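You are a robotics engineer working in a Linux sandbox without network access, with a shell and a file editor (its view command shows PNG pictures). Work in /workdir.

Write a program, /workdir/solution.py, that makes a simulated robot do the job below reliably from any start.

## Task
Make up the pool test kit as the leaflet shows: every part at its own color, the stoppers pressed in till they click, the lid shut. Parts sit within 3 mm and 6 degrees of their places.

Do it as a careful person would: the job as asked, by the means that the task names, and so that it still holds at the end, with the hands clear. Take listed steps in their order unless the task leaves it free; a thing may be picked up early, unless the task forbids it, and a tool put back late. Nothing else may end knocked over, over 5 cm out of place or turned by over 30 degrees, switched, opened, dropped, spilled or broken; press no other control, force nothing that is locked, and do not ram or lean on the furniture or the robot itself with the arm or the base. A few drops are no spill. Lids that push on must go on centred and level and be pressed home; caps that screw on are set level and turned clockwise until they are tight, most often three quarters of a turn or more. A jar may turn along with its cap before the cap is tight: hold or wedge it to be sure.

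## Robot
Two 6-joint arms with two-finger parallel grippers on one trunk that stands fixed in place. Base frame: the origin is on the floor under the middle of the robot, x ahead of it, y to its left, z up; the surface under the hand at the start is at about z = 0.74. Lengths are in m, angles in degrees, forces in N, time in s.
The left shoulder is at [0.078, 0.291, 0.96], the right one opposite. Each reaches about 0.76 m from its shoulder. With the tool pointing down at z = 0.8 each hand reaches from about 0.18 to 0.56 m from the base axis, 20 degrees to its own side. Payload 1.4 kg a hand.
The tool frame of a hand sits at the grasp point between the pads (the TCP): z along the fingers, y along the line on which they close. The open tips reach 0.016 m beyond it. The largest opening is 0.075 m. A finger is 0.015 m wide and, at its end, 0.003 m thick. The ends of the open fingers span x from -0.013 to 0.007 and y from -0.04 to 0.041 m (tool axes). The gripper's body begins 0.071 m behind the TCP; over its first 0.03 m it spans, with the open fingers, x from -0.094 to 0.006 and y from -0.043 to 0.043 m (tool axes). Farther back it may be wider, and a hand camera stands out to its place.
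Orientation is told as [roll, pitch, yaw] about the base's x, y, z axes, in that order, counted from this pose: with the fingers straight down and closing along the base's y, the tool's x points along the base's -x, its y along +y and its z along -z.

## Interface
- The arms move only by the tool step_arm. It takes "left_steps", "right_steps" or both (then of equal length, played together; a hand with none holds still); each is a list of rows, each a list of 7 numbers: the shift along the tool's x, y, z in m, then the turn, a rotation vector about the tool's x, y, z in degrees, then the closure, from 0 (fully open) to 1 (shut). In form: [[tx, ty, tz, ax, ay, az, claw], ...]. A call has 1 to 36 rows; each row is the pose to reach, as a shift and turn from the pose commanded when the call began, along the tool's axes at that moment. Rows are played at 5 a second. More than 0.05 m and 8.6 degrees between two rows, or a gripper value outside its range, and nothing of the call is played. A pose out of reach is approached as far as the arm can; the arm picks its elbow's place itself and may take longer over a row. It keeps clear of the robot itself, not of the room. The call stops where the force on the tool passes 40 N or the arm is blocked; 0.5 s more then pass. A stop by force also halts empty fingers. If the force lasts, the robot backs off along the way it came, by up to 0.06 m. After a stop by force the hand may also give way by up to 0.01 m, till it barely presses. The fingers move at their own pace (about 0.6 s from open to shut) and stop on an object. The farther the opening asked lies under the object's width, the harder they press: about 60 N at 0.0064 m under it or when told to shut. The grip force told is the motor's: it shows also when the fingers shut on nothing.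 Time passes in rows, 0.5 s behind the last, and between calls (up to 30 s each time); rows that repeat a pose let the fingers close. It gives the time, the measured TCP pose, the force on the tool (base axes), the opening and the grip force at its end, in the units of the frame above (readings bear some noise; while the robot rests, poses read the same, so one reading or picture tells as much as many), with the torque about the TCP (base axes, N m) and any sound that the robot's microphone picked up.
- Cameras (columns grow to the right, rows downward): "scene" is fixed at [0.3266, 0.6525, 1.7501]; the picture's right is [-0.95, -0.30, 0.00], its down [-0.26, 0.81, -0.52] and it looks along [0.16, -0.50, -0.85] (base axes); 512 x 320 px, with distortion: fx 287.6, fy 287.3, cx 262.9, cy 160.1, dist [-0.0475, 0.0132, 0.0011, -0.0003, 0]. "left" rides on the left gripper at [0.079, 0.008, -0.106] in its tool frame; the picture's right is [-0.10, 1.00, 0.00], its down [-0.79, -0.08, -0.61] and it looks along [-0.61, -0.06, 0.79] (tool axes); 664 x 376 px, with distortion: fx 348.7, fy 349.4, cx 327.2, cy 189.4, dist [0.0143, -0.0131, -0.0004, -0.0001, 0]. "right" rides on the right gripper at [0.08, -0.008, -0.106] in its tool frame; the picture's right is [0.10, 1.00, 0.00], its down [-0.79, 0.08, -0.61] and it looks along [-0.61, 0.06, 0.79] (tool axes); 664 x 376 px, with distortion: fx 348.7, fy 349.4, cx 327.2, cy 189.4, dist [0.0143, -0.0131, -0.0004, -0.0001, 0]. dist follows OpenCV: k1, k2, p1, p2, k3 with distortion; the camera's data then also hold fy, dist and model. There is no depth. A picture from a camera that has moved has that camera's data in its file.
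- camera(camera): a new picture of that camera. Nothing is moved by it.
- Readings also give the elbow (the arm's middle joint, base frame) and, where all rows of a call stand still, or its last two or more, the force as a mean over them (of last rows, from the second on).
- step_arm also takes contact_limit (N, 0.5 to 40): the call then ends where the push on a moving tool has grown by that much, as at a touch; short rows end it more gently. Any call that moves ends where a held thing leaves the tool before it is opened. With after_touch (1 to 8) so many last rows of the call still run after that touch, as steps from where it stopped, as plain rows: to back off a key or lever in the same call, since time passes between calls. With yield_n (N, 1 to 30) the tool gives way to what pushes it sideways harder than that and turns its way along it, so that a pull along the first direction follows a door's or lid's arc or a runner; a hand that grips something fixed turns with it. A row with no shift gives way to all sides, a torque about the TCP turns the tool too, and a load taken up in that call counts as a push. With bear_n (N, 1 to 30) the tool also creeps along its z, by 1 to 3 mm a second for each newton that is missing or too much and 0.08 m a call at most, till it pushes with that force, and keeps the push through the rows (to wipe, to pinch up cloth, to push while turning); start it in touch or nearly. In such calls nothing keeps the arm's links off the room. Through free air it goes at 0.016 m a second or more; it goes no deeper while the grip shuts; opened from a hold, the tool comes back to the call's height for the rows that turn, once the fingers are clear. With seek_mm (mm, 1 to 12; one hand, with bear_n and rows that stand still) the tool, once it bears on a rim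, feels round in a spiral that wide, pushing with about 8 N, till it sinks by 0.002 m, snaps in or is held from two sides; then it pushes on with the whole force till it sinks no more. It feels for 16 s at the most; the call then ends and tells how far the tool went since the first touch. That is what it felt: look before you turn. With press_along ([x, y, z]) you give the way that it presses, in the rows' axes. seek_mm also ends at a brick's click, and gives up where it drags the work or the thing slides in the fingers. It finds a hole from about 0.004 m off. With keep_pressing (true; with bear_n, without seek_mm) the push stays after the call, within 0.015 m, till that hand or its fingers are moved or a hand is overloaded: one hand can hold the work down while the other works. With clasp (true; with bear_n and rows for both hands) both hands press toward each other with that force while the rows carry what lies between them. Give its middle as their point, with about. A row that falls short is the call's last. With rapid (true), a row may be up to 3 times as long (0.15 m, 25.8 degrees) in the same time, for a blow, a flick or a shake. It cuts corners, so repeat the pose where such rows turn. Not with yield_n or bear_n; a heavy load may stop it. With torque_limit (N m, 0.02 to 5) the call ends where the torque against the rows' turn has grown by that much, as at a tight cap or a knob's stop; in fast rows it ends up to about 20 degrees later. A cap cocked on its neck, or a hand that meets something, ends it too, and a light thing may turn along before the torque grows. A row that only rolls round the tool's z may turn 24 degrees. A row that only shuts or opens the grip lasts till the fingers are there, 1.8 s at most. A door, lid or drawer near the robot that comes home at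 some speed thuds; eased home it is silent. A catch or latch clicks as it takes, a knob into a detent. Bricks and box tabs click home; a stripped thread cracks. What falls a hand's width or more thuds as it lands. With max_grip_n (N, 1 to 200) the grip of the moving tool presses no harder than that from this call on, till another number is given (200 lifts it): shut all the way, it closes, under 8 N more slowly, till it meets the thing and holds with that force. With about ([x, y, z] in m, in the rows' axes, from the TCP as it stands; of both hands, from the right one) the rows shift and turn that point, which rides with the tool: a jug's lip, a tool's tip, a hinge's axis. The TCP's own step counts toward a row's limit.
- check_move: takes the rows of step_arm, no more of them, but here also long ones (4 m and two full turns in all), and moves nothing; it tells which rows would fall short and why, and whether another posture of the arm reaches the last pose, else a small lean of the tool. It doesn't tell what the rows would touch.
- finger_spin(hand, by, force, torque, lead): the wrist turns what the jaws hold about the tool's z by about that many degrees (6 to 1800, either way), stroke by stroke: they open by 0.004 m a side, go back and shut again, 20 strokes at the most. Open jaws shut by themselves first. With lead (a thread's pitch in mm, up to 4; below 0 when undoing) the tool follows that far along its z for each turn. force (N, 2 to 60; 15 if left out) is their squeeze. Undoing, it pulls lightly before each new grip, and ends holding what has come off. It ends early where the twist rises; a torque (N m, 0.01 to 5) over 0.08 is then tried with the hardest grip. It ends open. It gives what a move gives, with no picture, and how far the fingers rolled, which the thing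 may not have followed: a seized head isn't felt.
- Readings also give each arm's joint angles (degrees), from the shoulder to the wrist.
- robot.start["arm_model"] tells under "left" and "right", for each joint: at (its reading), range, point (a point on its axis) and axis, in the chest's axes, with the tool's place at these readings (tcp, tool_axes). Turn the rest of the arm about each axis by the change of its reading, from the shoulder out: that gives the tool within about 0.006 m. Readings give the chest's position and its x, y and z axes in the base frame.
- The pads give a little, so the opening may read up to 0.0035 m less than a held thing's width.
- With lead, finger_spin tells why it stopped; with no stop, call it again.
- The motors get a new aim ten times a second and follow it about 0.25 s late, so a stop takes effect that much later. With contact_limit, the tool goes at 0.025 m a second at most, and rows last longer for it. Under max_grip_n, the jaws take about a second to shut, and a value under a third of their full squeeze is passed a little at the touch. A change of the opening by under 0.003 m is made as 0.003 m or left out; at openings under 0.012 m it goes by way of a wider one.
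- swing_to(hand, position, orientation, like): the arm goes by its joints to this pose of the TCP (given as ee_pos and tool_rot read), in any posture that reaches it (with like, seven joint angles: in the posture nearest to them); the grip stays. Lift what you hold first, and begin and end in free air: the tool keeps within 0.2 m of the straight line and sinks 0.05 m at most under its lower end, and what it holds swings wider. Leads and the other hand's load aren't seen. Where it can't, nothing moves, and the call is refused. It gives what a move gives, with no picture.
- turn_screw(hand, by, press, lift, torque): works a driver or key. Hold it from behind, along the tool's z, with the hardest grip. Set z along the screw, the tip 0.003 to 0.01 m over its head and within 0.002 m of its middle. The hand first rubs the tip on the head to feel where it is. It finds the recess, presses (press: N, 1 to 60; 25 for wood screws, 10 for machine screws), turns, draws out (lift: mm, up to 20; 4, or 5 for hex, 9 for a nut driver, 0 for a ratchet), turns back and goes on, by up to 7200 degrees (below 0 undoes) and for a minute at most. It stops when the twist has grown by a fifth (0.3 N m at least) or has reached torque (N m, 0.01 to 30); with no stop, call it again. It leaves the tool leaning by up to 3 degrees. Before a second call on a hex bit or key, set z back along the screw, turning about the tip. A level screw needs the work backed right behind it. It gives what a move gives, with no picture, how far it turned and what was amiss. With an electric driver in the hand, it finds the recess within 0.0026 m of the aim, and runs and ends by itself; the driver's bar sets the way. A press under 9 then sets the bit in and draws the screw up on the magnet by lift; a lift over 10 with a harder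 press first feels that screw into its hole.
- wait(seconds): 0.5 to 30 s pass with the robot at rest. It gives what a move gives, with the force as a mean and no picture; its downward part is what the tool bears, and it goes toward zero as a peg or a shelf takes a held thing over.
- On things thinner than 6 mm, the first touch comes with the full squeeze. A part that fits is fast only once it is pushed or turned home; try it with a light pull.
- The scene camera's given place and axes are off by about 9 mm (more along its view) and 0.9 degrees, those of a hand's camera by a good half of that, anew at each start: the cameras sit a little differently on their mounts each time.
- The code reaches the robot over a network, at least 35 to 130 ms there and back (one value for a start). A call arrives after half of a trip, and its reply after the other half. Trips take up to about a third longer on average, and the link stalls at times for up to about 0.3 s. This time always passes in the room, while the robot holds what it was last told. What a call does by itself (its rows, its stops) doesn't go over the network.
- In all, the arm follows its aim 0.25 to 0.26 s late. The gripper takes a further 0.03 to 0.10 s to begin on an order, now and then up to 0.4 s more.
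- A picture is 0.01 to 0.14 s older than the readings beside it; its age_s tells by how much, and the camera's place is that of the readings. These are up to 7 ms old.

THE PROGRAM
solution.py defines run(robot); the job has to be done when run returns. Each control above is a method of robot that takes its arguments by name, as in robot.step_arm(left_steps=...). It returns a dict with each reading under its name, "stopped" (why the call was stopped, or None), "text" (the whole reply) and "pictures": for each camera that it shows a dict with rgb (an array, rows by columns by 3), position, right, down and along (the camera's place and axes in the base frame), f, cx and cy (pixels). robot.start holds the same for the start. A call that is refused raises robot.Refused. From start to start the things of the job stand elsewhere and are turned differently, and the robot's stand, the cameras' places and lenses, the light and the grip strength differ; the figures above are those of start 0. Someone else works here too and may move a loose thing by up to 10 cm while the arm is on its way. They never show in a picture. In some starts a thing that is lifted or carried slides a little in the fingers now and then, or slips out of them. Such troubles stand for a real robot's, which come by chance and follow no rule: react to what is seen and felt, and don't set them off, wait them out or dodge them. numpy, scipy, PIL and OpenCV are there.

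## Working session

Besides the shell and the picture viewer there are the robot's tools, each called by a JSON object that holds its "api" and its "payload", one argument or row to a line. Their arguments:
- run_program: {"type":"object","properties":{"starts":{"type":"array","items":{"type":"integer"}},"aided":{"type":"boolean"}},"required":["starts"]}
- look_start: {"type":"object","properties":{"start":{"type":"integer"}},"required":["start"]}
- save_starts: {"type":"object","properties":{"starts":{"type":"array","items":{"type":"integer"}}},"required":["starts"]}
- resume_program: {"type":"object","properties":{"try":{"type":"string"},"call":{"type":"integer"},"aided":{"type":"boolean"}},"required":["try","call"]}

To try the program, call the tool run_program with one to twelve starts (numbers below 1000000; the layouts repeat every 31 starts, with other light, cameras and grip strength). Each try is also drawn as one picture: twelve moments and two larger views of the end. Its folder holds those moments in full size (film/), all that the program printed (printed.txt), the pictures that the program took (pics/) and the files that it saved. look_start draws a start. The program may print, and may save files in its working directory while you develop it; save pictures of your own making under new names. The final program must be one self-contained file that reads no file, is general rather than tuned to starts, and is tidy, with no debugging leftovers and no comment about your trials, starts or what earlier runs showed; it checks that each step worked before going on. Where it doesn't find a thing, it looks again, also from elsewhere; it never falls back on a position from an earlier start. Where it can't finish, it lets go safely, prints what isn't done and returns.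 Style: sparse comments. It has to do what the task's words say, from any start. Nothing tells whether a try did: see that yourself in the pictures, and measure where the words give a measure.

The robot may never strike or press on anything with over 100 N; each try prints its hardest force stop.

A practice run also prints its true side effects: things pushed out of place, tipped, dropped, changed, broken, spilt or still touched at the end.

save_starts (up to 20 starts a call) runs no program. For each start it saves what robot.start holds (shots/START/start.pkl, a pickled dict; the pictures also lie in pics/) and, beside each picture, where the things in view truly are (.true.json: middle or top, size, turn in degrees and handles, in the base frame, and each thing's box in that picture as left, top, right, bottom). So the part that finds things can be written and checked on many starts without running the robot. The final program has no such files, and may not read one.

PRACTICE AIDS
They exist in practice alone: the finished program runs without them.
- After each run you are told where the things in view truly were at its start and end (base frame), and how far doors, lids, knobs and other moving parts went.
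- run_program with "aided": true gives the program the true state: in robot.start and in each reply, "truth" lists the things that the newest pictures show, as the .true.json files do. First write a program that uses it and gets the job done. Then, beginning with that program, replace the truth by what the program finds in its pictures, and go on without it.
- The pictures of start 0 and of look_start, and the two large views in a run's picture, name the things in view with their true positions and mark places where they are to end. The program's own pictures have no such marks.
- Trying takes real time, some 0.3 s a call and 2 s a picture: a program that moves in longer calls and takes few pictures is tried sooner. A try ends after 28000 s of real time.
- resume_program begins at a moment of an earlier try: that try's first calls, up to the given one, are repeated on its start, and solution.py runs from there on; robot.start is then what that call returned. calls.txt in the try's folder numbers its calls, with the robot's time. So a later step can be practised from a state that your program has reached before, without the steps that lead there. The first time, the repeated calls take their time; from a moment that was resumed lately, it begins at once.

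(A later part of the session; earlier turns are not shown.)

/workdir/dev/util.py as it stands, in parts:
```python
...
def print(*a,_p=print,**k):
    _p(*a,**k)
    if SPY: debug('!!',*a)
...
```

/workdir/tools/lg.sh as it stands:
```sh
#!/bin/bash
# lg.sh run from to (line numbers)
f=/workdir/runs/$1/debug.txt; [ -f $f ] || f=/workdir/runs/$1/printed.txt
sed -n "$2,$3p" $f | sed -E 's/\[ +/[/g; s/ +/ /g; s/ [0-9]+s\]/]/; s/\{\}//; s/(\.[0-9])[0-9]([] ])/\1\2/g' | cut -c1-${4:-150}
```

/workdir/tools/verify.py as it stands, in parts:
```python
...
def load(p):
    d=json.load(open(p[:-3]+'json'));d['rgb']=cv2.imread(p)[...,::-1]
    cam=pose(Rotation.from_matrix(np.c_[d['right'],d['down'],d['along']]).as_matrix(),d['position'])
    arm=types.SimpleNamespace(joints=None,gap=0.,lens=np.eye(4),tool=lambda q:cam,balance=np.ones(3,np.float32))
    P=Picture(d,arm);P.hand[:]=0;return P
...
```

{"api": "run_program", "payload": {
  "starts": [97,98,99,100,101,102,103,104,105,106,107,108],
  "aided": false
}}

```text
start 97: the program ran to its end; ended at 1155 s after 676 calls; force stops 0; side effects: none; picture: runs/068_start97/film.png
truly, at the start (base frame, m): green reagent bottle middle [0.412, 0.363, 0.782], turned 176.0 degrees; red reagent bottle middle [0.39, 0.31, 0.782], turned 110.0 degrees; purple reagent bottle middle [0.353, 0.028, 0.782], turned -84.0 degrees; yellow reagent bottle middle [0.508, 0.423, 0.782], turned -10.0 degrees; black reagent bottle middle [0.362, 0.127, 0.782], turned 27.0 degrees; blue reagent bottle middle [0.475, 0.317, 0.782], turned -88.0 degrees; pink reagent bottle middle [0.67, 0.22, 0.782], turned -178.0 degrees; orange reagent bottle middle [0.335, 0.245, 0.782], turned 121.0 degrees; large brown reagent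 bottle middle [0.452, -0.325, 0.788], turned -9.0 degrees; large white reagent bottle middle [0.704, -0.266, 0.788], turned 61.0 degrees; twin comparator block middle [0.447, -0.222, 0.78], turned -21.0 degrees; red color slide middle [0.58, -0.251, 0.79], turned -69.0 degrees; yellow color slide middle [0.562, -0.204, 0.79], turned -69.0 degrees; sample tube middle [0.332, -0.043, 0.778], turned -54.0 degrees; stirrer middle [0.599, -0.297, 0.792], turned -69.0 degrees; red stopper middle [0.347, -0.26, 0.751], turned 73.0 degrees
truly, at the end (base frame, m): green reagent bottle middle [0.493, 0.097, 0.786], turned 136.0 degrees; red reagent bottle middle [0.545, 0.144, 0.786], turned 39.0 degrees; purple reagent bottle middle [0.493, 0.006, 0.786], turned -95.0 degrees; yellow reagent bottle middle [0.545, 0.005, 0.786], turned -51.0 degrees; black reagent bottle middle [0.545, 0.051, 0.786], turned 26.0 degrees; blue reagent bottle middle [0.494, 0.051, 0.786], turned -119.0 degrees; pink reagent bottle middle [0.493, 0.143, 0.786], turned 131.0 degrees; orange reagent bottle middle [0.544, 0.096, 0.786], turned 118.0 degrees; large brown reagent bottle middle [0.542, -0.04, 0.792], turned 70.0 degrees; large white reagent bottle middle [0.541, -0.09, 0.792], turned -20.0 degrees; twin comparator block middle [0.437, 0.025, 0.784], turned -90.0 degrees; red color slide middle [0.437, 0.039, 0.796], turned -92.0 degrees; yellow color slide middle [0.437, 0.01, 0.796], turned -90.0 degrees; sample tube middle [0.49, -0.041, 0.782], turned -75.0 degrees; stirrer middle [0.491, -0.09, 0.79], turned -41.0 degrees; red stopper middle [0.437, 0.065, 0.827], turned 132.0 degrees
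truly, parts that move: test kit lid turns from 0 (shut) to 110 (open) degrees: 110 at the start, 110 to 110 on the way, 110 at the end
The kit is made up and its lid is shut.

start 98: the program ran to its end; ended at 1034 s after 626 calls; force stops 0; side effects: none; picture: runs/068_start98/film.png
truly, at the start (base frame, m): green reagent bottle middle [0.502, 0.274, 0.782], turned -7.0 degrees; red reagent bottle middle [0.647, 0.209, 0.782], turned 23.0 degrees; purple reagent bottle middle [0.345, 0.256, 0.782], turned 54.0 degrees; yellow reagent bottle middle [0.392, 0.313, 0.782], turned -10.0 degrees; black reagent bottle middle [0.578, 0.313, 0.782], turned -16.0 degrees; blue reagent bottle middle [0.327, 0.096, 0.782], turned 174.0 degrees; pink reagent bottle middle [0.275, 0.366, 0.782], turned 143.0 degrees; orange reagent bottle middle [0.368, 0.191, 0.782], turned -123.0 degrees; large brown reagent bottle middle [0.443, -0.381, 0.788], turned 143.0 degrees; large white reagent bottle middle [0.413, -0.495, 0.788], turned 125.0 degrees; twin comparator block middle [0.392, -0.258, 0.78], turned -94.0 degrees; red color slide middle [0.58, -0.304, 0.79], turned -85.0 degrees; yellow color slide middle [0.576, -0.254, 0.79], turned -85.0 degrees; sample tube middle [0.6, -0.182, 0.778], turned 125.0 degrees; stirrer middle [0.586, -0.353, 0.792], turned -85.0 degrees; red stopper middle [0.374, -0.345, 0.751], turned 1.0 degrees
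truly, at the end (base frame, m): green reagent bottle middle [0.443, 0.047, 0.786], turned -37.0 degrees; purple reagent bottle middle [0.443, -0.046, 0.786], turned 23.0 degrees; yellow reagent bottle middle [0.494, -0.046, 0.786], turned -61.0 degrees; black reagent bottle middle [0.494, 0.0, 0.786], turned -47.0 degrees; blue reagent bottle middle [0.443, 0.0, 0.786], turned 153.0 degrees; orange reagent bottle middle [0.495, 0.046, 0.786], turned -153.0 degrees; large brown reagent bottle middle [0.49, -0.091, 0.792], turned -149.0 degrees; large white reagent bottle middle [0.492, -0.14, 0.792], turned -156.0 degrees; twin comparator block middle [0.388, -0.024, 0.784], turned -90.0 degrees; red color slide middle [0.388, -0.01, 0.796], turned -91.0 degrees; yellow color slide middle [0.388, -0.039, 0.796], turned -90.0 degrees; sample tube middle [0.441, -0.09, 0.782], turned 133.0 degrees; stirrer middle [0.441, -0.141, 0.79], turned -60.0 degrees; red stopper middle [0.388, 0.016, 0.827], turned 71.0 degrees; yellow stopper middle [0.388, -0.064, 0.827], turned 102.0 degrees; teal stopper middle [0.441, -0.09, 0.823], turned -52.0 degrees
The kit is made up and its lid is shut.

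start 99: the program ran to its end; ended at 1054 s after 631 calls; force stops 0; side effects: none; picture: runs/068_start99/film.png
truly, at the start (base frame, m): green reagent bottle middle [0.558, 0.389, 0.782], turned 62.0 degrees; red reagent bottle middle [0.363, -0.004, 0.782], turned 24.0 degrees; purple reagent bottle middle [0.448, 0.401, 0.782], turned 42.0 degrees; yellow reagent bottle middle [0.625, 0.269, 0.782], turned 42.0 degrees; black reagent bottle middle [0.377, 0.439, 0.782], turned -2.0 degrees; blue reagent bottle middle [0.403, 0.256, 0.782], turned -56.0 degrees; pink reagent bottle middle [0.507, 0.281, 0.782], turned 128.0 degrees; orange reagent bottle middle [0.374, 0.167, 0.782], turned 116.0 degrees; large brown reagent bottle middle [0.598, -0.338, 0.788], turned 37.0 degrees; large white reagent bottle middle [0.694, -0.385, 0.788], turned 25.0 degrees; twin comparator block middle [0.653, -0.229, 0.78], turned 82.0 degrees; red color slide middle [0.51, -0.275, 0.79], turned -76.0 degrees; yellow color slide middle [0.498, -0.226, 0.79], turned -76.0 degrees; sample tube middle [0.411, -0.218, 0.778], turned 26.0 degrees; stirrer middle [0.524, -0.323, 0.792], turned -76.0 degrees; red stopper middle [0.342, -0.248, 0.751], turned 8.0 degrees
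truly, at the end (base frame, m): green reagent bottle middle [0.493, 0.097, 0.786], turned 25.0 degrees; red reagent bottle middle [0.544, 0.144, 0.786], turned 26.0 degrees; purple reagent bottle middle [0.493, 0.004, 0.786], turned -16.0 degrees; yellow reagent bottle middle [0.545, 0.004, 0.786], turned 34.0 degrees; black reagent bottle middle [0.544, 0.05, 0.786], turned -40.0 degrees; blue reagent bottle middle [0.493, 0.051, 0.786], turned -84.0 degrees; pink reagent bottle middle [0.493, 0.143, 0.786], turned 80.0 degrees; orange reagent bottle middle [0.545, 0.096, 0.786], turned 98.0 degrees; large brown reagent bottle middle [0.542, -0.041, 0.792], turned 120.0 degrees; large white reagent bottle middle [0.542, -0.091, 0.792], turned 86.0 degrees; twin comparator block middle [0.438, 0.025, 0.784], turned -90.0 degrees; red color slide middle [0.438, 0.04, 0.796], turned -92.0 degrees; yellow color slide middle [0.437, 0.011, 0.796], turned -90.0 degrees; red stopper middle [0.438, 0.065, 0.827], turned 59.0 degrees; yellow stopper middle [0.438, -0.015, 0.827], turned 122.0 degrees; teal stopper middle [0.491, -0.04, 0.823], turned -131.0 degrees
The kit is made up and its lid is shut.

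start 100: the program ran to its end; ended at 1064 s after 631 calls; force stops 0; side effects: none; picture: runs/068_start100/film.png
truly, at the start (base frame, m): green reagent bottle middle [0.375, 0.271, 0.782], turned 36.0 degrees; red reagent bottle middle [0.479, 0.391, 0.782], turned -131.0 degrees; purple reagent bottle middle [0.233, 0.064, 0.782], turned 138.0 degrees; yellow reagent bottle middle [0.57, 0.088, 0.782], turned 130.0 degrees; black reagent bottle middle [0.475, 0.241, 0.782], turned 168.0 degrees; blue reagent bottle middle [0.223, 0.118, 0.782], turned -22.0 degrees; pink reagent bottle middle [0.412, 0.183, 0.782], turned 125.0 degrees; orange reagent bottle middle [0.265, 0.328, 0.782], turned 95.0 degrees; large brown reagent bottle middle [0.54, -0.239, 0.788], turned -9.0 degrees; large white reagent bottle middle [0.613, -0.195, 0.788], turned -77.0 degrees; twin comparator block middle [0.423, -0.488, 0.78], turned -167.0 degrees; red color slide middle [0.425, -0.357, 0.79], turned -85.0 degrees; yellow color slide middle [0.42, -0.307, 0.79], turned -85.0 degrees; sample tube middle [0.294, -0.236, 0.778], turned 166.0 degrees; stirrer middle [0.431, -0.406, 0.792], turned -85.0 degrees; red stopper middle [0.331, -0.358, 0.751], turned 102.0 degrees
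truly, at the end (base frame, m): green reagent bottle middle [0.394, 0.046, 0.786], turned 4.0 degrees; red reagent bottle middle [0.446, 0.092, 0.786], turned 167.0 degrees; purple reagent bottle middle [0.394, -0.046, 0.786], turned 176.0 degrees; yellow reagent bottle middle [0.446, -0.045, 0.786], turned 118.0 degrees; black reagent bottle middle [0.445, 0.0, 0.786], turned 136.0 degrees; blue reagent bottle middle [0.394, 0.001, 0.786], turned -64.0 degrees; pink reagent bottle middle [0.393, 0.092, 0.786], turned 94.0 degrees; orange reagent bottle middle [0.446, 0.046, 0.786], turned -6.0 degrees; large brown reagent bottle middle [0.443, -0.09, 0.792], turned 50.0 degrees; large white reagent bottle middle [0.444, -0.141, 0.792], turned -128.0 degrees; twin comparator block middle [0.339, -0.025, 0.784], turned -90.0 degrees; red color slide middle [0.338, -0.01, 0.796], turned -90.0 degrees; yellow color slide middle [0.339, -0.039, 0.796], turned -90.0 degrees; sample tube middle [0.391, -0.092, 0.782], turned -166.0 degrees; stirrer middle [0.392, -0.142, 0.79], turned -41.0 degrees; red stopper middle [0.339, 0.015, 0.827], turned 180.0 degrees
The kit is made up and its lid is shut.

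start 101: the program ran to its end; ended at 1043 s after 635 calls; force stops 0; side effects: none; picture: runs/068_start101/film.png
truly, at the start (base frame, m): green reagent bottle middle [0.456, 0.266, 0.782], turned -2.0 degrees; red reagent bottle middle [0.377, 0.248, 0.782], turned -140.0 degrees; purple reagent bottle middle [0.527, 0.344, 0.782], turned -6.0 degrees; yellow reagent bottle middle [0.642, 0.21, 0.782], turned -20.0 degrees; black reagent bottle middle [0.456, 0.183, 0.782], turned -141.0 degrees; blue reagent bottle middle [0.698, 0.113, 0.782], turned -110.0 degrees; pink reagent bottle middle [0.645, 0.307, 0.782], turned -42.0 degrees; orange reagent bottle middle [0.549, 0.136, 0.782], turned -153.0 degrees; large brown reagent bottle middle [0.693, -0.244, 0.788], turned 166.0 degrees; large white reagent bottle middle [0.365, -0.329, 0.788], turned -68.0 degrees; twin comparator block middle [0.563, -0.526, 0.78], turned -160.0 degrees; red color slide middle [0.525, -0.358, 0.79], turned -99.0 degrees; yellow color slide middle [0.533, -0.308, 0.79], turned -99.0 degrees; sample tube middle [0.437, -0.344, 0.778], turned -91.0 degrees; stirrer middle [0.519, -0.407, 0.792], turned -99.0 degrees; red stopper middle [0.407, -0.412, 0.751], turned -59.0 degrees
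truly, at the end (base frame, m): green reagent bottle middle [0.493, -0.003, 0.786], turned -21.0 degrees; red reagent bottle middle [0.545, 0.043, 0.786], turned 170.0 degrees; purple reagent bottle middle [0.492, -0.096, 0.786], turned -56.0 degrees; yellow reagent bottle middle [0.545, -0.096, 0.786], turned -31.0 degrees; black reagent bottle middle [0.545, -0.049, 0.786], turned -162.0 degrees; blue reagent bottle middle [0.493, -0.05, 0.786], turned -110.0 degrees; pink reagent bottle middle [0.493, 0.042, 0.786], turned -102.0 degrees; orange reagent bottle middle [0.545, -0.004, 0.786], turned -164.0 degrees; large brown reagent bottle middle [0.542, -0.14, 0.792], turned 125.0 degrees; large white reagent bottle middle [0.541, -0.192, 0.792], turned -19.0 degrees; twin comparator block middle [0.438, -0.074, 0.784], turned -90.0 degrees; red color slide middle [0.437, -0.06, 0.796], turned -90.0 degrees; yellow color slide middle [0.437, -0.089, 0.796], turned -90.0 degrees; sample tube middle [0.491, -0.14, 0.782], turned -62.0 degrees; stirrer middle [0.489, -0.192, 0.79], turned -70.0 degrees; red stopper middle [0.438, -0.034, 0.827], turned 19.0 degrees
truly, parts that move: test kit lid turns from 0 (shut) to 110 (open) degrees: 110 at the start, 110 to 110 on the way, 110 at the end
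The kit is made up and its lid is shut.

start 102: the program ran to its end; ended at 1145 s after 651 calls; force stops 0; side effects: none; picture: runs/068_start102/film.png
truly, at the start (base frame, m): green reagent bottle middle [0.214, 0.326, 0.782], turned -123.0 degrees; red reagent bottle middle [0.275, 0.227, 0.782], turned 0.0 degrees; purple reagent bottle middle [0.337, 0.309, 0.782], turned 72.0 degrees; yellow reagent bottle middle [0.396, 0.244, 0.782], turned 40.0 degrees; black reagent bottle middle [0.403, 0.181, 0.782], turned -5.0 degrees; blue reagent bottle middle [0.393, 0.339, 0.782], turned 117.0 degrees; pink reagent bottle middle [0.531, 0.092, 0.782], turned 79.0 degrees; orange reagent bottle middle [0.449, 0.234, 0.782], turned -72.0 degrees; large brown reagent bottle middle [0.524, -0.236, 0.788], turned -49.0 degrees; large white reagent bottle middle [0.524, -0.314, 0.788], turned -32.0 degrees; twin comparator block middle [0.357, -0.472, 0.78], turned -56.0 degrees; red color slide middle [0.427, -0.322, 0.79], turned -98.0 degrees; yellow color slide middle [0.434, -0.273, 0.79], turned -98.0 degrees; sample tube middle [0.201, -0.141, 0.778], turned -126.0 degrees; stirrer middle [0.422, -0.372, 0.792], turned -98.0 degrees; red stopper middle [0.291, -0.337, 0.751], turned 7.0 degrees
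truly, at the end (base frame, m): green reagent bottle middle [0.342, 0.047, 0.786], turned 176.0 degrees; purple reagent bottle middle [0.343, -0.046, 0.786], turned 20.0 degrees; yellow reagent bottle middle [0.395, -0.046, 0.786], turned 9.0 degrees; black reagent bottle middle [0.395, 0.0, 0.786], turned -46.0 degrees; blue reagent bottle middle [0.343, 0.0, 0.786], turned 66.0 degrees; pink reagent bottle middle [0.344, 0.092, 0.786], turned 67.0 degrees; orange reagent bottle middle [0.396, 0.046, 0.786], turned -103.0 degrees; large brown reagent bottle middle [0.392, -0.091, 0.792], turned 20.0 degrees; large white reagent bottle middle [0.391, -0.142, 0.792], turned 17.0 degrees; twin comparator block middle [0.288, -0.025, 0.784], turned -90.0 degrees; red color slide middle [0.289, -0.011, 0.796], turned -91.0 degrees; yellow color slide middle [0.289, -0.04, 0.796], turned -91.0 degrees; sample tube middle [0.341, -0.091, 0.782], turned -172.0 degrees; stirrer middle [0.341, -0.141, 0.79], turned -62.0 degrees; red stopper middle [0.288, 0.015, 0.827], turned 135.0 degrees; yellow stopper middle [0.288, -0.065, 0.827], turned -91.0 degrees
truly, parts that move: test kit lid turns from 0 (shut) to 110 (open) degrees: 110 at the start, 24.5 to 110 on the way, 24.5 at the end
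tube: it was not where it had been.
The kit is made up and its lid is shut.

start 103: the program ran to its end; ended at 1214 s after 719 calls; force stops 0; side effects: none; picture: runs/068_start103/film.png
truly, at the start (base frame, m): green reagent bottle middle [0.38, 0.346, 0.782], turned -154.0 degrees; red reagent bottle middle [0.606, 0.401, 0.782], turned -144.0 degrees; purple reagent bottle middle [0.606, 0.133, 0.782], turned 59.0 degrees; yellow reagent bottle middle [0.44, 0.375, 0.782], turned 12.0 degrees; black reagent bottle middle [0.337, 0.201, 0.782], turned 126.0 degrees; blue reagent bottle middle [0.481, 0.268, 0.782], turned 100.0 degrees; pink reagent bottle middle [0.335, 0.409, 0.782], turned 176.0 degrees; orange reagent bottle middle [0.498, 0.189, 0.782], turned 22.0 degrees; large brown reagent bottle middle [0.432, -0.454, 0.788], turned 108.0 degrees; large white reagent bottle middle [0.467, -0.369, 0.788], turned -59.0 degrees; twin comparator block middle [0.304, -0.141, 0.78], turned -111.0 degrees; red color slide middle [0.57, -0.284, 0.79], turned -99.0 degrees; yellow color slide middle [0.578, -0.234, 0.79], turned -99.0 degrees; sample tube middle [0.406, -0.391, 0.778], turned -132.0 degrees; stirrer middle [0.563, -0.333, 0.792], turned -99.0 degrees; red stopper middle [0.411, -0.3, 0.751], turned 91.0 degrees
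truly, at the end (base frame, m): green reagent bottle middle [0.443, 0.047, 0.786], turned 164.0 degrees; red reagent bottle middle [0.495, 0.093, 0.786], turned 143.0 degrees; purple reagent bottle middle [0.441, -0.044, 0.786], turned 85.0 degrees; yellow reagent bottle middle [0.494, -0.045, 0.786], turned -40.0 degrees; black reagent bottle middle [0.495, 0.001, 0.786], turned 116.0 degrees; blue reagent bottle middle [0.443, 0.001, 0.786], turned 67.0 degrees; pink reagent bottle middle [0.443, 0.093, 0.786], turned 94.0 degrees; orange reagent bottle middle [0.494, 0.047, 0.786], turned -1.0 degrees; large brown reagent bottle middle [0.492, -0.092, 0.792], turned -163.0 degrees; large white reagent bottle middle [0.492, -0.142, 0.792], turned -11.0 degrees; twin comparator block middle [0.388, -0.025, 0.784], turned -90.0 degrees; red color slide middle [0.387, -0.011, 0.796], turned -90.0 degrees; yellow color slide middle [0.388, -0.04, 0.796], turned -90.0 degrees; sample tube middle [0.44, -0.09, 0.782], turned -84.0 degrees; stirrer middle [0.44, -0.141, 0.79], turned -72.0 degrees; red stopper middle [0.388, 0.015, 0.827], turned 158.0 degrees
red stopper: it was not between the fingers.
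The kit is made up and its lid is shut.

start 104: the program ran to its end; ended at 1213 s after 661 calls; force stops 0; side effects: tk slide yellow on the floor; picture: runs/068_start104/film.png
truly, at the start (base frame, m): green reagent bottle middle [0.35, 0.158, 0.782], turned 76.0 degrees; red reagent bottle middle [0.541, 0.34, 0.782], turned 119.0 degrees; purple reagent bottle middle [0.335, 0.305, 0.782], turned 144.0 degrees; yellow reagent bottle middle [0.572, 0.167, 0.782], turned -25.0 degrees; black reagent bottle middle [0.469, 0.216, 0.782], turned -177.0 degrees; blue reagent bottle middle [0.627, 0.12, 0.782], turned -160.0 degrees; pink reagent bottle middle [0.429, 0.148, 0.782], turned 139.0 degrees; orange reagent bottle middle [0.567, 0.234, 0.782], turned 29.0 degrees; large brown reagent bottle middle [0.501, -0.453, 0.788], turned -92.0 degrees; large white reagent bottle middle [0.647, -0.396, 0.788], turned 88.0 degrees; twin comparator block middle [0.334, -0.297, 0.78], turned 86.0 degrees; red color slide middle [0.674, -0.272, 0.79], turned -106.0 degrees; yellow color slide middle [0.687, -0.223, 0.79], turned -106.0 degrees; sample tube middle [0.341, -0.099, 0.778], turned -46.0 degrees; stirrer middle [0.662, -0.32, 0.792], turned -106.0 degrees; red stopper middle [0.411, -0.258, 0.751], turned -30.0 degrees
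truly, at the end (base frame, m): green reagent bottle middle [0.493, -0.004, 0.786], turned 76.0 degrees; red reagent bottle middle [0.544, 0.044, 0.786], turned 49.0 degrees; purple reagent bottle middle [0.492, -0.096, 0.786], turned 65.0 degrees; yellow reagent bottle middle [0.544, -0.096, 0.786], turned -52.0 degrees; black reagent bottle middle [0.545, -0.05, 0.786], turned 153.0 degrees; blue reagent bottle middle [0.493, -0.05, 0.786], turned -150.0 degrees; pink reagent bottle middle [0.492, 0.042, 0.786], turned 100.0 degrees; orange reagent bottle middle [0.545, -0.004, 0.786], turned -2.0 degrees; large brown reagent bottle middle [0.541, -0.141, 0.792], turned -12.0 degrees; large white reagent bottle middle [0.542, -0.192, 0.792], turned 148.0 degrees; twin comparator block middle [0.437, -0.076, 0.784], turned -90.0 degrees; red color slide middle [0.672, -0.271, 0.79], turned -106.0 degrees; sample tube middle [0.49, -0.14, 0.782], turned -67.0 degrees; stirrer middle [0.491, -0.191, 0.79], turned -89.0 degrees; red stopper middle [0.411, -0.258, 0.751], turned -30.0 degrees; yellow stopper middle [0.366, -0.155, 0.751], turned -120.0 degrees
teal stopper: it was not between the fingers.
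yellow slide: the right arm was stopped: stopped in row 2 (right hand): the held thing left the tool; the commanded pose is now the measured one.
Stopped: the yellow slide was not found. Not done: yellow slide, red slide, yellow stopper, red stopper, shutting the lid.

start 105: the program ran to its end; ended at 1174 s after 685 calls; force stops 0; side effects: none; picture: runs/068_start105/film.png
truly, at the start (base frame, m): green reagent bottle middle [0.511, 0.155, 0.782], turned 107.0 degrees; red reagent bottle middle [0.51, 0.21, 0.782], turned -22.0 degrees; purple reagent bottle middle [0.436, 0.398, 0.782], turned -111.0 degrees; yellow reagent bottle middle [0.589, 0.387, 0.782], turned -4.0 degrees; black reagent bottle middle [0.301, 0.383, 0.782], turned 100.0 degrees; blue reagent bottle middle [0.331, 0.316, 0.782], turned -167.0 degrees; pink reagent bottle middle [0.37, 0.252, 0.782], turned 153.0 degrees; orange reagent bottle middle [0.568, 0.32, 0.782], turned 17.0 degrees; large brown reagent bottle middle [0.627, -0.289, 0.788], turned 76.0 degrees; large white reagent bottle middle [0.618, -0.407, 0.788], turned -37.0 degrees; twin comparator block middle [0.406, -0.49, 0.78], turned 26.0 degrees; red color slide middle [0.402, -0.269, 0.79], turned -118.0 degrees; yellow color slide middle [0.425, -0.224, 0.79], turned -118.0 degrees; sample tube middle [0.67, -0.149, 0.778], turned 48.0 degrees; stirrer middle [0.38, -0.314, 0.792], turned -118.0 degrees; red stopper middle [0.317, -0.42, 0.751], turned -12.0 degrees
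truly, at the end (base frame, m): green reagent bottle middle [0.444, 0.046, 0.786], turned 115.0 degrees; red reagent bottle middle [0.496, 0.093, 0.786], turned -34.0 degrees; purple reagent bottle middle [0.443, -0.046, 0.786], turned -172.0 degrees; yellow reagent bottle middle [0.496, -0.046, 0.786], turned -25.0 degrees; black reagent bottle middle [0.496, 0.0, 0.786], turned 9.0 degrees; blue reagent bottle middle [0.443, 0.001, 0.786], turned 131.0 degrees; pink reagent bottle middle [0.444, 0.092, 0.786], turned 110.0 degrees; orange reagent bottle middle [0.496, 0.047, 0.786], turned -26.0 degrees; large brown reagent bottle middle [0.493, -0.091, 0.792], turned 154.0 degrees; large white reagent bottle middle [0.493, -0.142, 0.792], turned 11.0 degrees; twin comparator block middle [0.389, -0.024, 0.784], turned -90.0 degrees; red color slide middle [0.389, -0.01, 0.796], turned -90.0 degrees; yellow color slide middle [0.388, -0.038, 0.796], turned -90.0 degrees; sample tube middle [0.441, -0.09, 0.782], turned -1.0 degrees; stirrer middle [0.441, -0.14, 0.79], turned -90.0 degrees; red stopper middle [0.389, 0.016, 0.827], turned 85.0 degrees
tube: it did not go in.
The kit is made up and its lid is shut.

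start 106: the program ran to its end; ended at 1019 s after 604 calls; force stops 0; side effects: none; picture: runs/068_start106/film.png
truly, at the start (base frame, m): green reagent bottle middle [0.403, 0.194, 0.782], turned -156.0 degrees; red reagent bottle middle [0.34, 0.168, 0.782], turned -16.0 degrees; yellow reagent bottle middle [0.445, 0.249, 0.782], turned 0.0 degrees; black reagent bottle middle [0.21, 0.039, 0.782], turned -165.0 degrees; blue reagent bottle middle [0.547, 0.231, 0.782], turned 139.0 degrees; pink reagent bottle middle [0.192, 0.103, 0.782], turned -79.0 degrees; orange reagent bottle middle [0.228, 0.263, 0.782], turned -128.0 degrees; large brown reagent bottle middle [0.575, -0.254, 0.788], turned 6.0 degrees; large white reagent bottle middle [0.609, -0.356, 0.788], turned -47.0 degrees; twin comparator block middle [0.194, -0.114, 0.78], turned -99.0 degrees; red color slide middle [0.398, -0.318, 0.79], turned -92.0 degrees; yellow color slide middle [0.4, -0.268, 0.79], turned -92.0 degrees; sample tube middle [0.423, -0.517, 0.778], turned 158.0 degrees; stirrer middle [0.398, -0.368, 0.792], turned -92.0 degrees; red stopper middle [0.324, -0.425, 0.751], turned -109.0 degrees; teal stopper middle [0.241, -0.424, 0.751], turned 63.0 degrees
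truly, at the end (base frame, m): green reagent bottle middle [0.343, 0.046, 0.786], turned -175.0 degrees; red reagent bottle middle [0.395, 0.093, 0.786], turned -46.0 degrees; purple reagent bottle middle [0.342, -0.045, 0.786], turned -100.0 degrees; yellow reagent bottle middle [0.395, -0.046, 0.786], turned -30.0 degrees; black reagent bottle middle [0.395, 0.001, 0.786], turned 104.0 degrees; blue reagent bottle middle [0.344, 0.0, 0.786], turned 96.0 degrees; pink reagent bottle middle [0.342, 0.093, 0.786], turned -169.0 degrees; orange reagent bottle middle [0.396, 0.046, 0.786], turned -78.0 degrees; large brown reagent bottle middle [0.392, -0.092, 0.792], turned 56.0 degrees; large white reagent bottle middle [0.393, -0.142, 0.792], turned -7.0 degrees; twin comparator block middle [0.288, -0.026, 0.784], turned -90.0 degrees; red color slide middle [0.289, -0.012, 0.796], turned -90.0 degrees; yellow color slide middle [0.289, -0.041, 0.796], turned -91.0 degrees; sample tube middle [0.342, -0.09, 0.782], turned -132.0 degrees; stirrer middle [0.341, -0.142, 0.79], turned -51.0 degrees; red stopper middle [0.288, 0.014, 0.827], turned -19.0 degrees
The kit is made up and its lid is shut.

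start 107: the program ran to its end; ended at 1152 s after 665 calls; force stops 0; side effects: none; picture: runs/068_start107/film.png
truly, at the start (base frame, m): green reagent bottle middle [0.463, 0.383, 0.782], turned -85.0 degrees; red reagent bottle middle [0.355, 0.019, 0.782], turned -96.0 degrees; purple reagent bottle middle [0.589, 0.239, 0.782], turned 178.0 degrees; yellow reagent bottle middle [0.44, 0.301, 0.782], turned 67.0 degrees; black reagent bottle middle [0.338, 0.079, 0.782], turned 14.0 degrees; blue reagent bottle middle [0.537, 0.232, 0.782], turned 173.0 degrees; pink reagent bottle middle [0.624, 0.4, 0.782], turned -170.0 degrees; orange reagent bottle middle [0.576, 0.344, 0.782], turned -161.0 degrees; large brown reagent bottle middle [0.55, -0.422, 0.788], turned 110.0 degrees; large white reagent bottle middle [0.619, -0.254, 0.788], turned -121.0 degrees; twin comparator block middle [0.781, -0.133, 0.78], turned -28.0 degrees; red color slide middle [0.489, -0.252, 0.79], turned -94.0 degrees; yellow color slide middle [0.493, -0.202, 0.79], turned -94.0 degrees; sample tube middle [0.369, -0.146, 0.778], turned 8.0 degrees; stirrer middle [0.488, -0.302, 0.792], turned -94.0 degrees; red stopper middle [0.351, -0.256, 0.751], turned 61.0 degrees
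truly, at the end (base frame, m): green reagent bottle middle [0.493, 0.098, 0.786], turned -135.0 degrees; red reagent bottle middle [0.545, 0.143, 0.786], turned -96.0 degrees; purple reagent bottle middle [0.493, 0.004, 0.786], turned 149.0 degrees; yellow reagent bottle middle [0.545, 0.004, 0.786], turned 38.0 degrees; black reagent bottle middle [0.545, 0.051, 0.786], turned 15.0 degrees; blue reagent bottle middle [0.493, 0.051, 0.786], turned 153.0 degrees; pink reagent bottle middle [0.493, 0.143, 0.786], turned 122.0 degrees; orange reagent bottle middle [0.545, 0.096, 0.786], turned 169.0 degrees; large brown reagent bottle middle [0.542, -0.042, 0.792], turned -161.0 degrees; large white reagent bottle middle [0.542, -0.092, 0.792], turned -120.0 degrees; twin comparator block middle [0.438, 0.026, 0.784], turned -90.0 degrees; red color slide middle [0.438, 0.041, 0.796], turned -90.0 degrees; yellow color slide middle [0.438, 0.011, 0.796], turned -90.0 degrees; sample tube middle [0.491, -0.04, 0.782], turned 18.0 degrees; stirrer middle [0.49, -0.091, 0.79], turned -70.0 degrees; red stopper middle [0.438, 0.066, 0.827], turned 120.0 degrees
The kit is made up and its lid is shut.

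start 108: the program ran to its end; ended at 1078 s after 673 calls; force stops 0; side effects: none; picture: runs/068_start108/film.png
truly, at the start (base frame, m): green reagent bottle middle [0.353, 0.077, 0.782], turned -118.0 degrees; red reagent bottle middle [0.545, 0.24, 0.782], turned 147.0 degrees; purple reagent bottle middle [0.368, 0.133, 0.782], turned -76.0 degrees; yellow reagent bottle middle [0.568, 0.166, 0.782], turned 87.0 degrees; black reagent bottle middle [0.421, 0.424, 0.782], turned 115.0 degrees; blue reagent bottle middle [0.451, 0.336, 0.782], turned -33.0 degrees; pink reagent bottle middle [0.536, 0.335, 0.782], turned -95.0 degrees; orange reagent bottle middle [0.354, 0.212, 0.782], turned 64.0 degrees; large brown reagent bottle middle [0.481, -0.216, 0.788], turned 58.0 degrees; large white reagent bottle middle [0.517, -0.413, 0.788], turned -7.0 degrees; twin comparator block middle [0.683, -0.333, 0.78], turned -174.0 degrees; red color slide middle [0.576, -0.273, 0.79], turned -84.0 degrees; yellow color slide middle [0.571, -0.224, 0.79], turned -84.0 degrees; sample tube middle [0.402, -0.225, 0.778], turned 167.0 degrees; stirrer middle [0.583, -0.323, 0.792], turned -84.0 degrees; red stopper middle [0.337, -0.226, 0.751], turned -58.0 degrees
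truly, at the end (base frame, m): green reagent bottle middle [0.493, 0.048, 0.786], turned -110.0 degrees; red reagent bottle middle [0.545, 0.094, 0.786], turned 94.0 degrees; purple reagent bottle middle [0.493, -0.044, 0.786], turned -98.0 degrees; yellow reagent bottle middle [0.545, -0.045, 0.786], turned 55.0 degrees; black reagent bottle middle [0.545, 0.001, 0.786], turned 63.0 degrees; blue reagent bottle middle [0.493, 0.001, 0.786], turned -75.0 degrees; pink reagent bottle middle [0.493, 0.094, 0.786], turned -157.0 degrees; orange reagent bottle middle [0.545, 0.047, 0.786], turned 51.0 degrees; large brown reagent bottle middle [0.542, -0.092, 0.792], turned 106.0 degrees; large white reagent bottle middle [0.543, -0.142, 0.792], turned 41.0 degrees; twin comparator block middle [0.437, -0.025, 0.784], turned -90.0 degrees; red color slide middle [0.437, -0.011, 0.796], turned -89.0 degrees; yellow color slide middle [0.438, -0.039, 0.796], turned -90.0 degrees; sample tube middle [0.49, -0.091, 0.782], turned -171.0 degrees; stirrer middle [0.49, -0.14, 0.79], turned -50.0 degrees; red stopper middle [0.437, 0.015, 0.827], turned -19.0 degrees
block: it was not where it had been.
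The kit is made up and its lid is shut.
```

```bash
cd /workdir; grep -n -i "stop" runs/068_start104/calls.txt | head; ls runs/068_start104 runs/068_start104/film; n=$(grep -n "!! yellow slide" runs/065_start73/debug.txt | head -1 | cut -d: -f1); tools/lg.sh 065_start73 $((n-12)) $((n+3)) 170
```

```text
runs/068_start104:
calls.txt
film
film.png
pics
printed.txt
solution.py

runs/068_start104/film:
00_0s.png
01_35s.png
02_74s.png
03_115s.png
04_209s.png
05_296s.png
06_408s.png
07_563s.png
08_781s.png
09_913s.png
10_1081s.png
11_1213s.png
[451] done 0.895 [(209, np.int64(232))] [-1.3 -0.0 -1.5 2.9 -4.6 2.5] true [0.437, -0.076, 0.784] tilt 0 z [0.744, 0.824]
[451] plan 13.185 entry 6.675 own 5.5 station 0 1
[451] yellow slide right tilt 45.0 0.022 lid True open 0.034
[455] tab 0.0 18
[457] led 0.0 [-1.5 0.5 1.1] [2.4 -2.2 -0.8] 
[460] seen 0.935 72 [-2.0 -5.9 -1.3 20.6 -14.5 -97.1]
[463] seen 0.938 76 [-0.9 1.5 0.0 -0.9 0.1 -45.4]
[464] gap 20.0 [-2.3 -0.6 0.7]
[467] held 0.642 68 -0.699 [-1.8 2.4 0.0 10.9 6.3 -2.3] true [0.688, -0.222, 0.889] tilt 2 z [0.845, 0.933]
[469] raised 0.0 [-0.5 -1.1 -0.4] [-4.3 3.7 -0.7] 
[471] released 
[473] plan 1.009 entry 0.0 own 0.0 station 0 1
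[474] !! yellow slide: the right arm was stopped: stopped in row 16 (right hand): the held thing left the tool; the commanded pose is now the measured one.
[475] survey 3 0.0 0.0
[486] candidates yellow slide ['0.1 0.362,-0.161 0', '0.1 0.573,-0.190 0', '0.0 0.306,-0.129 0']
[486] closer []
```

View /workdir/runs/068_start104/film.png

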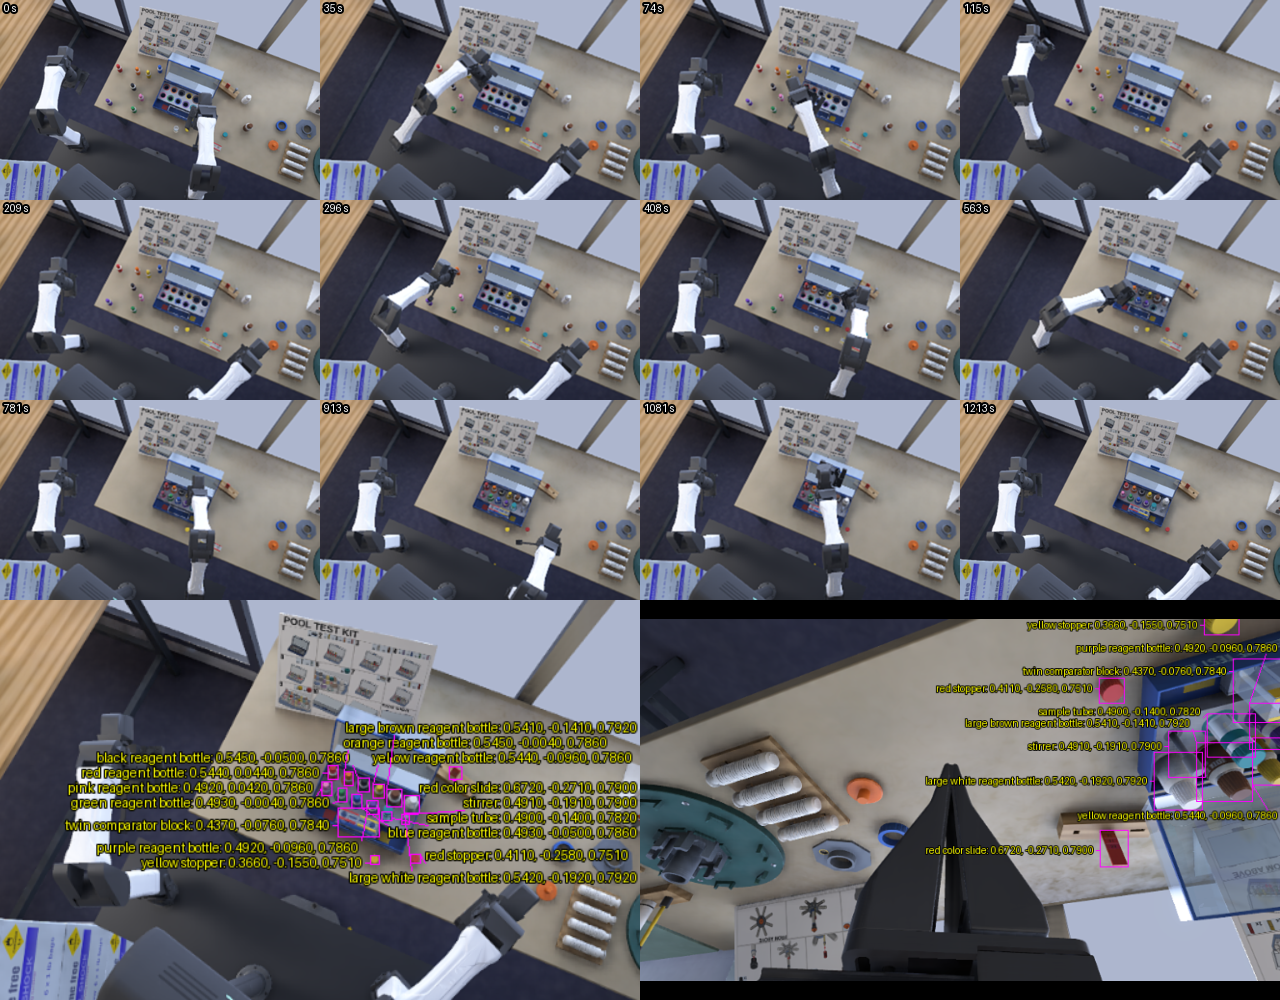

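```bash
cd /workdir && cat runs/068_start104/printed.txt | cut -c1-200; ls runs/068_start104/pics | grep png | tr '\n' ' ' | cut -c1-3000 | tail -c 1100; echo; awk '$1>=500 && $1<=545' runs/068_start104/calls.txt | tr '\n' ';' | cut -c1-1400; ls runs/065_start73 | grep -E "d04(6|7)"
```

```text
teal stopper: it was not between the fingers.
yellow slide: the right arm was stopped: stopped in row 2 (right hand): the held thing left the tool; the commanded pose is now the measured one.
Stopped: the yellow slide was not found. Not done: yellow slide, red slide, yellow stopper, red stopper, shutting the lid.
.png 374_left.png 382_left.png 385_left.png 388_left.png 392_left.png 396_left.png 399_left.png 407_left.png 411_right.png 415_right.png 419_right.png 424_right.png 427_left.png 430_right.png 432_left.png 439_left.png 441_right.png 445_right.png 450_right.png 455_right.png 459_right.png 462_right.png 469_right.png 472_right.png 475_right.png 481_left.png 485_right.png 488_right.png 491_right.png 494_right.png 498_right.png 501_right.png 505_right.png 510_right.png 512_left.png 515_right.png 517_left.png 531_right.png 534_right.png 538_right.png 542_right.png 545_right.png 555_right.png 564_right.png 567_right.png 573_right.png 585_left.png 589_right.png 593_right.png 596_right.png 599_right.png 602_right.png 606_left.png 609_left.png 614_right.png 617_right.png 620_right.png 623_right.png 627_left.png 630_left.png 633_left.png 637_left.png 641_right.png 644_right.png 647_right.png 650_right.png 653_right.png 656_right.png 659_right.png 662_right.png 671_left.png 674_left.png 677_left.png 680_left.png 683_left.png 698_right.png 701_right.png 704_right.png 707_right.png 710_right.png 

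500 819.3 s step_arm;501 820.9 s step_arm;502 821.9 s step_arm;503 822.8 s step_arm;504 824.8 s step_arm;505 826.0 s wait;506 826.1 s camera;507 831.6 s step_arm;508 836.5 s step_arm;509 838.5 s step_arm;510 841.7 s step_arm;511 849.5 s step_arm;512 853.7 s step_arm;513 856.9 s step_arm;514 858.1 s wait;515 858.2 s camera;516 860.4 s step_arm;517 861.6 s wait;518 861.7 s camera;519 862.9 s step_arm;520 864.1 s step_arm;521 866.4 s step_arm;522 867.7 s wait;523 867.7 s camera;524 871.0 s step_arm;525 878.8 s step_arm;526 879.8 s step_arm;527 880.7 s step_arm;528 882.3 s step_arm;529 887.9 s step_arm;530 889.3 s step_arm;531 890.8 s wait;532 893.2 s step_arm;533 899.2 s step_arm;534 900.5 s wait;535 900.5 s camera;536 906.6 s step_arm;537 908.5 s step_arm;538 909.8 s wait;539 909.9 s camera;540 913.3 s step_arm;541 914.5 s wait;542 914.6 s camera;543 918.8 s step_arm;544 920.0 s wait;545 920.1 s camera;
d0460_see.jpg
d0463_see.jpg
d0467_held.jpg
```

```bash
cd /workdir && rm -f v/m.png && python3 - <<'E'
import cv2,numpy as np
ims=[cv2.imread(f'runs/068_start104/pics/{n}_right.png')[::-1,::-1] for n in (538,542,545,555)]
ims+=[cv2.resize(cv2.imread(f'runs/065_start73/{n}.jpg'),(664,376),interpolation=cv2.INTER_AREA) for n in ('d0463_see','d0467_held')]
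cv2.imwrite('v/m.png',np.vstack([np.hstack(ims[:2]),np.hstack(ims[2:4]),np.hstack(ims[4:])]))
E
cd tools; python3 - <<'E'
import pickle,numpy as np
L=pickle.load(open('/workdir/runs/065_start73/log.pkl','rb'))
for n,k,kw,r in L['moves']:
    if 461<=n<=475: print(n,k,[a for a in kw if 'steps' in a],len(kw.get('right_steps',[])),r['right_ee_pos'],r['right_tool_rot'],r['right_finger_gap'],r['right_grip_force'],r.get('heard'))
E
```

```text
461 step_arm ['right_steps'] 8 [0.6776, -0.2232, 0.8275] [2.5, -45.7, 6.2] 0.0338 0.1 None
462 wait [] 0 [0.6776, -0.2231, 0.8277] [2.5, -45.8, 6.2] 0.0338 0.0 None
464 step_arm ['right_steps'] 2 [0.678, -0.2231, 0.8279] [2.5, -45.6, 6.2] 0.02 56.2 None
465 step_arm ['right_steps'] 9 [0.6791, -0.2221, 0.9267] [2.7, -45.4, 3.4] 0.02 56.3 None
466 wait [] 0 [0.6791, -0.2218, 0.927] [2.7, -45.5, 3.4] 0.02 55.9 None
468 step_arm ['right_steps'] 13 [0.3686, -0.4443, 0.9255] [4.0, -45.5, -29.9] 0.02 56.2 None
469 step_arm ['left_steps'] 0 [0.3684, -0.4443, 0.9254] [4.0, -45.4, -30.0] 0.02 55.8 None
470 step_arm ['left_steps'] 0 [0.3683, -0.4443, 0.9253] [4.0, -45.4, -30.0] 0.02 55.7 None
471 step_arm ['left_steps'] 0 [0.3683, -0.4444, 0.9253] [4.0, -45.4, -30.0] 0.02 55.8 None
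472 step_arm ['left_steps'] 0 [0.3683, -0.4444, 0.9253] [4.0, -45.4, -30.0] 0.02 55.9 None
473 step_arm ['left_steps'] 0 [0.3681, -0.4444, 0.9252] [4.0, -45.4, -30.0] 0.02 55.9 None
474 step_arm ['right_steps'] 17 [0.432, -0.1138, 0.9342] [4.1, -44.1, 23.0] 0.0 43.4 None
475 wait [] 0 [0.4318, -0.1139, 0.9342] [4.1, -44.1, 23.0] 0.0 43.0 None
```

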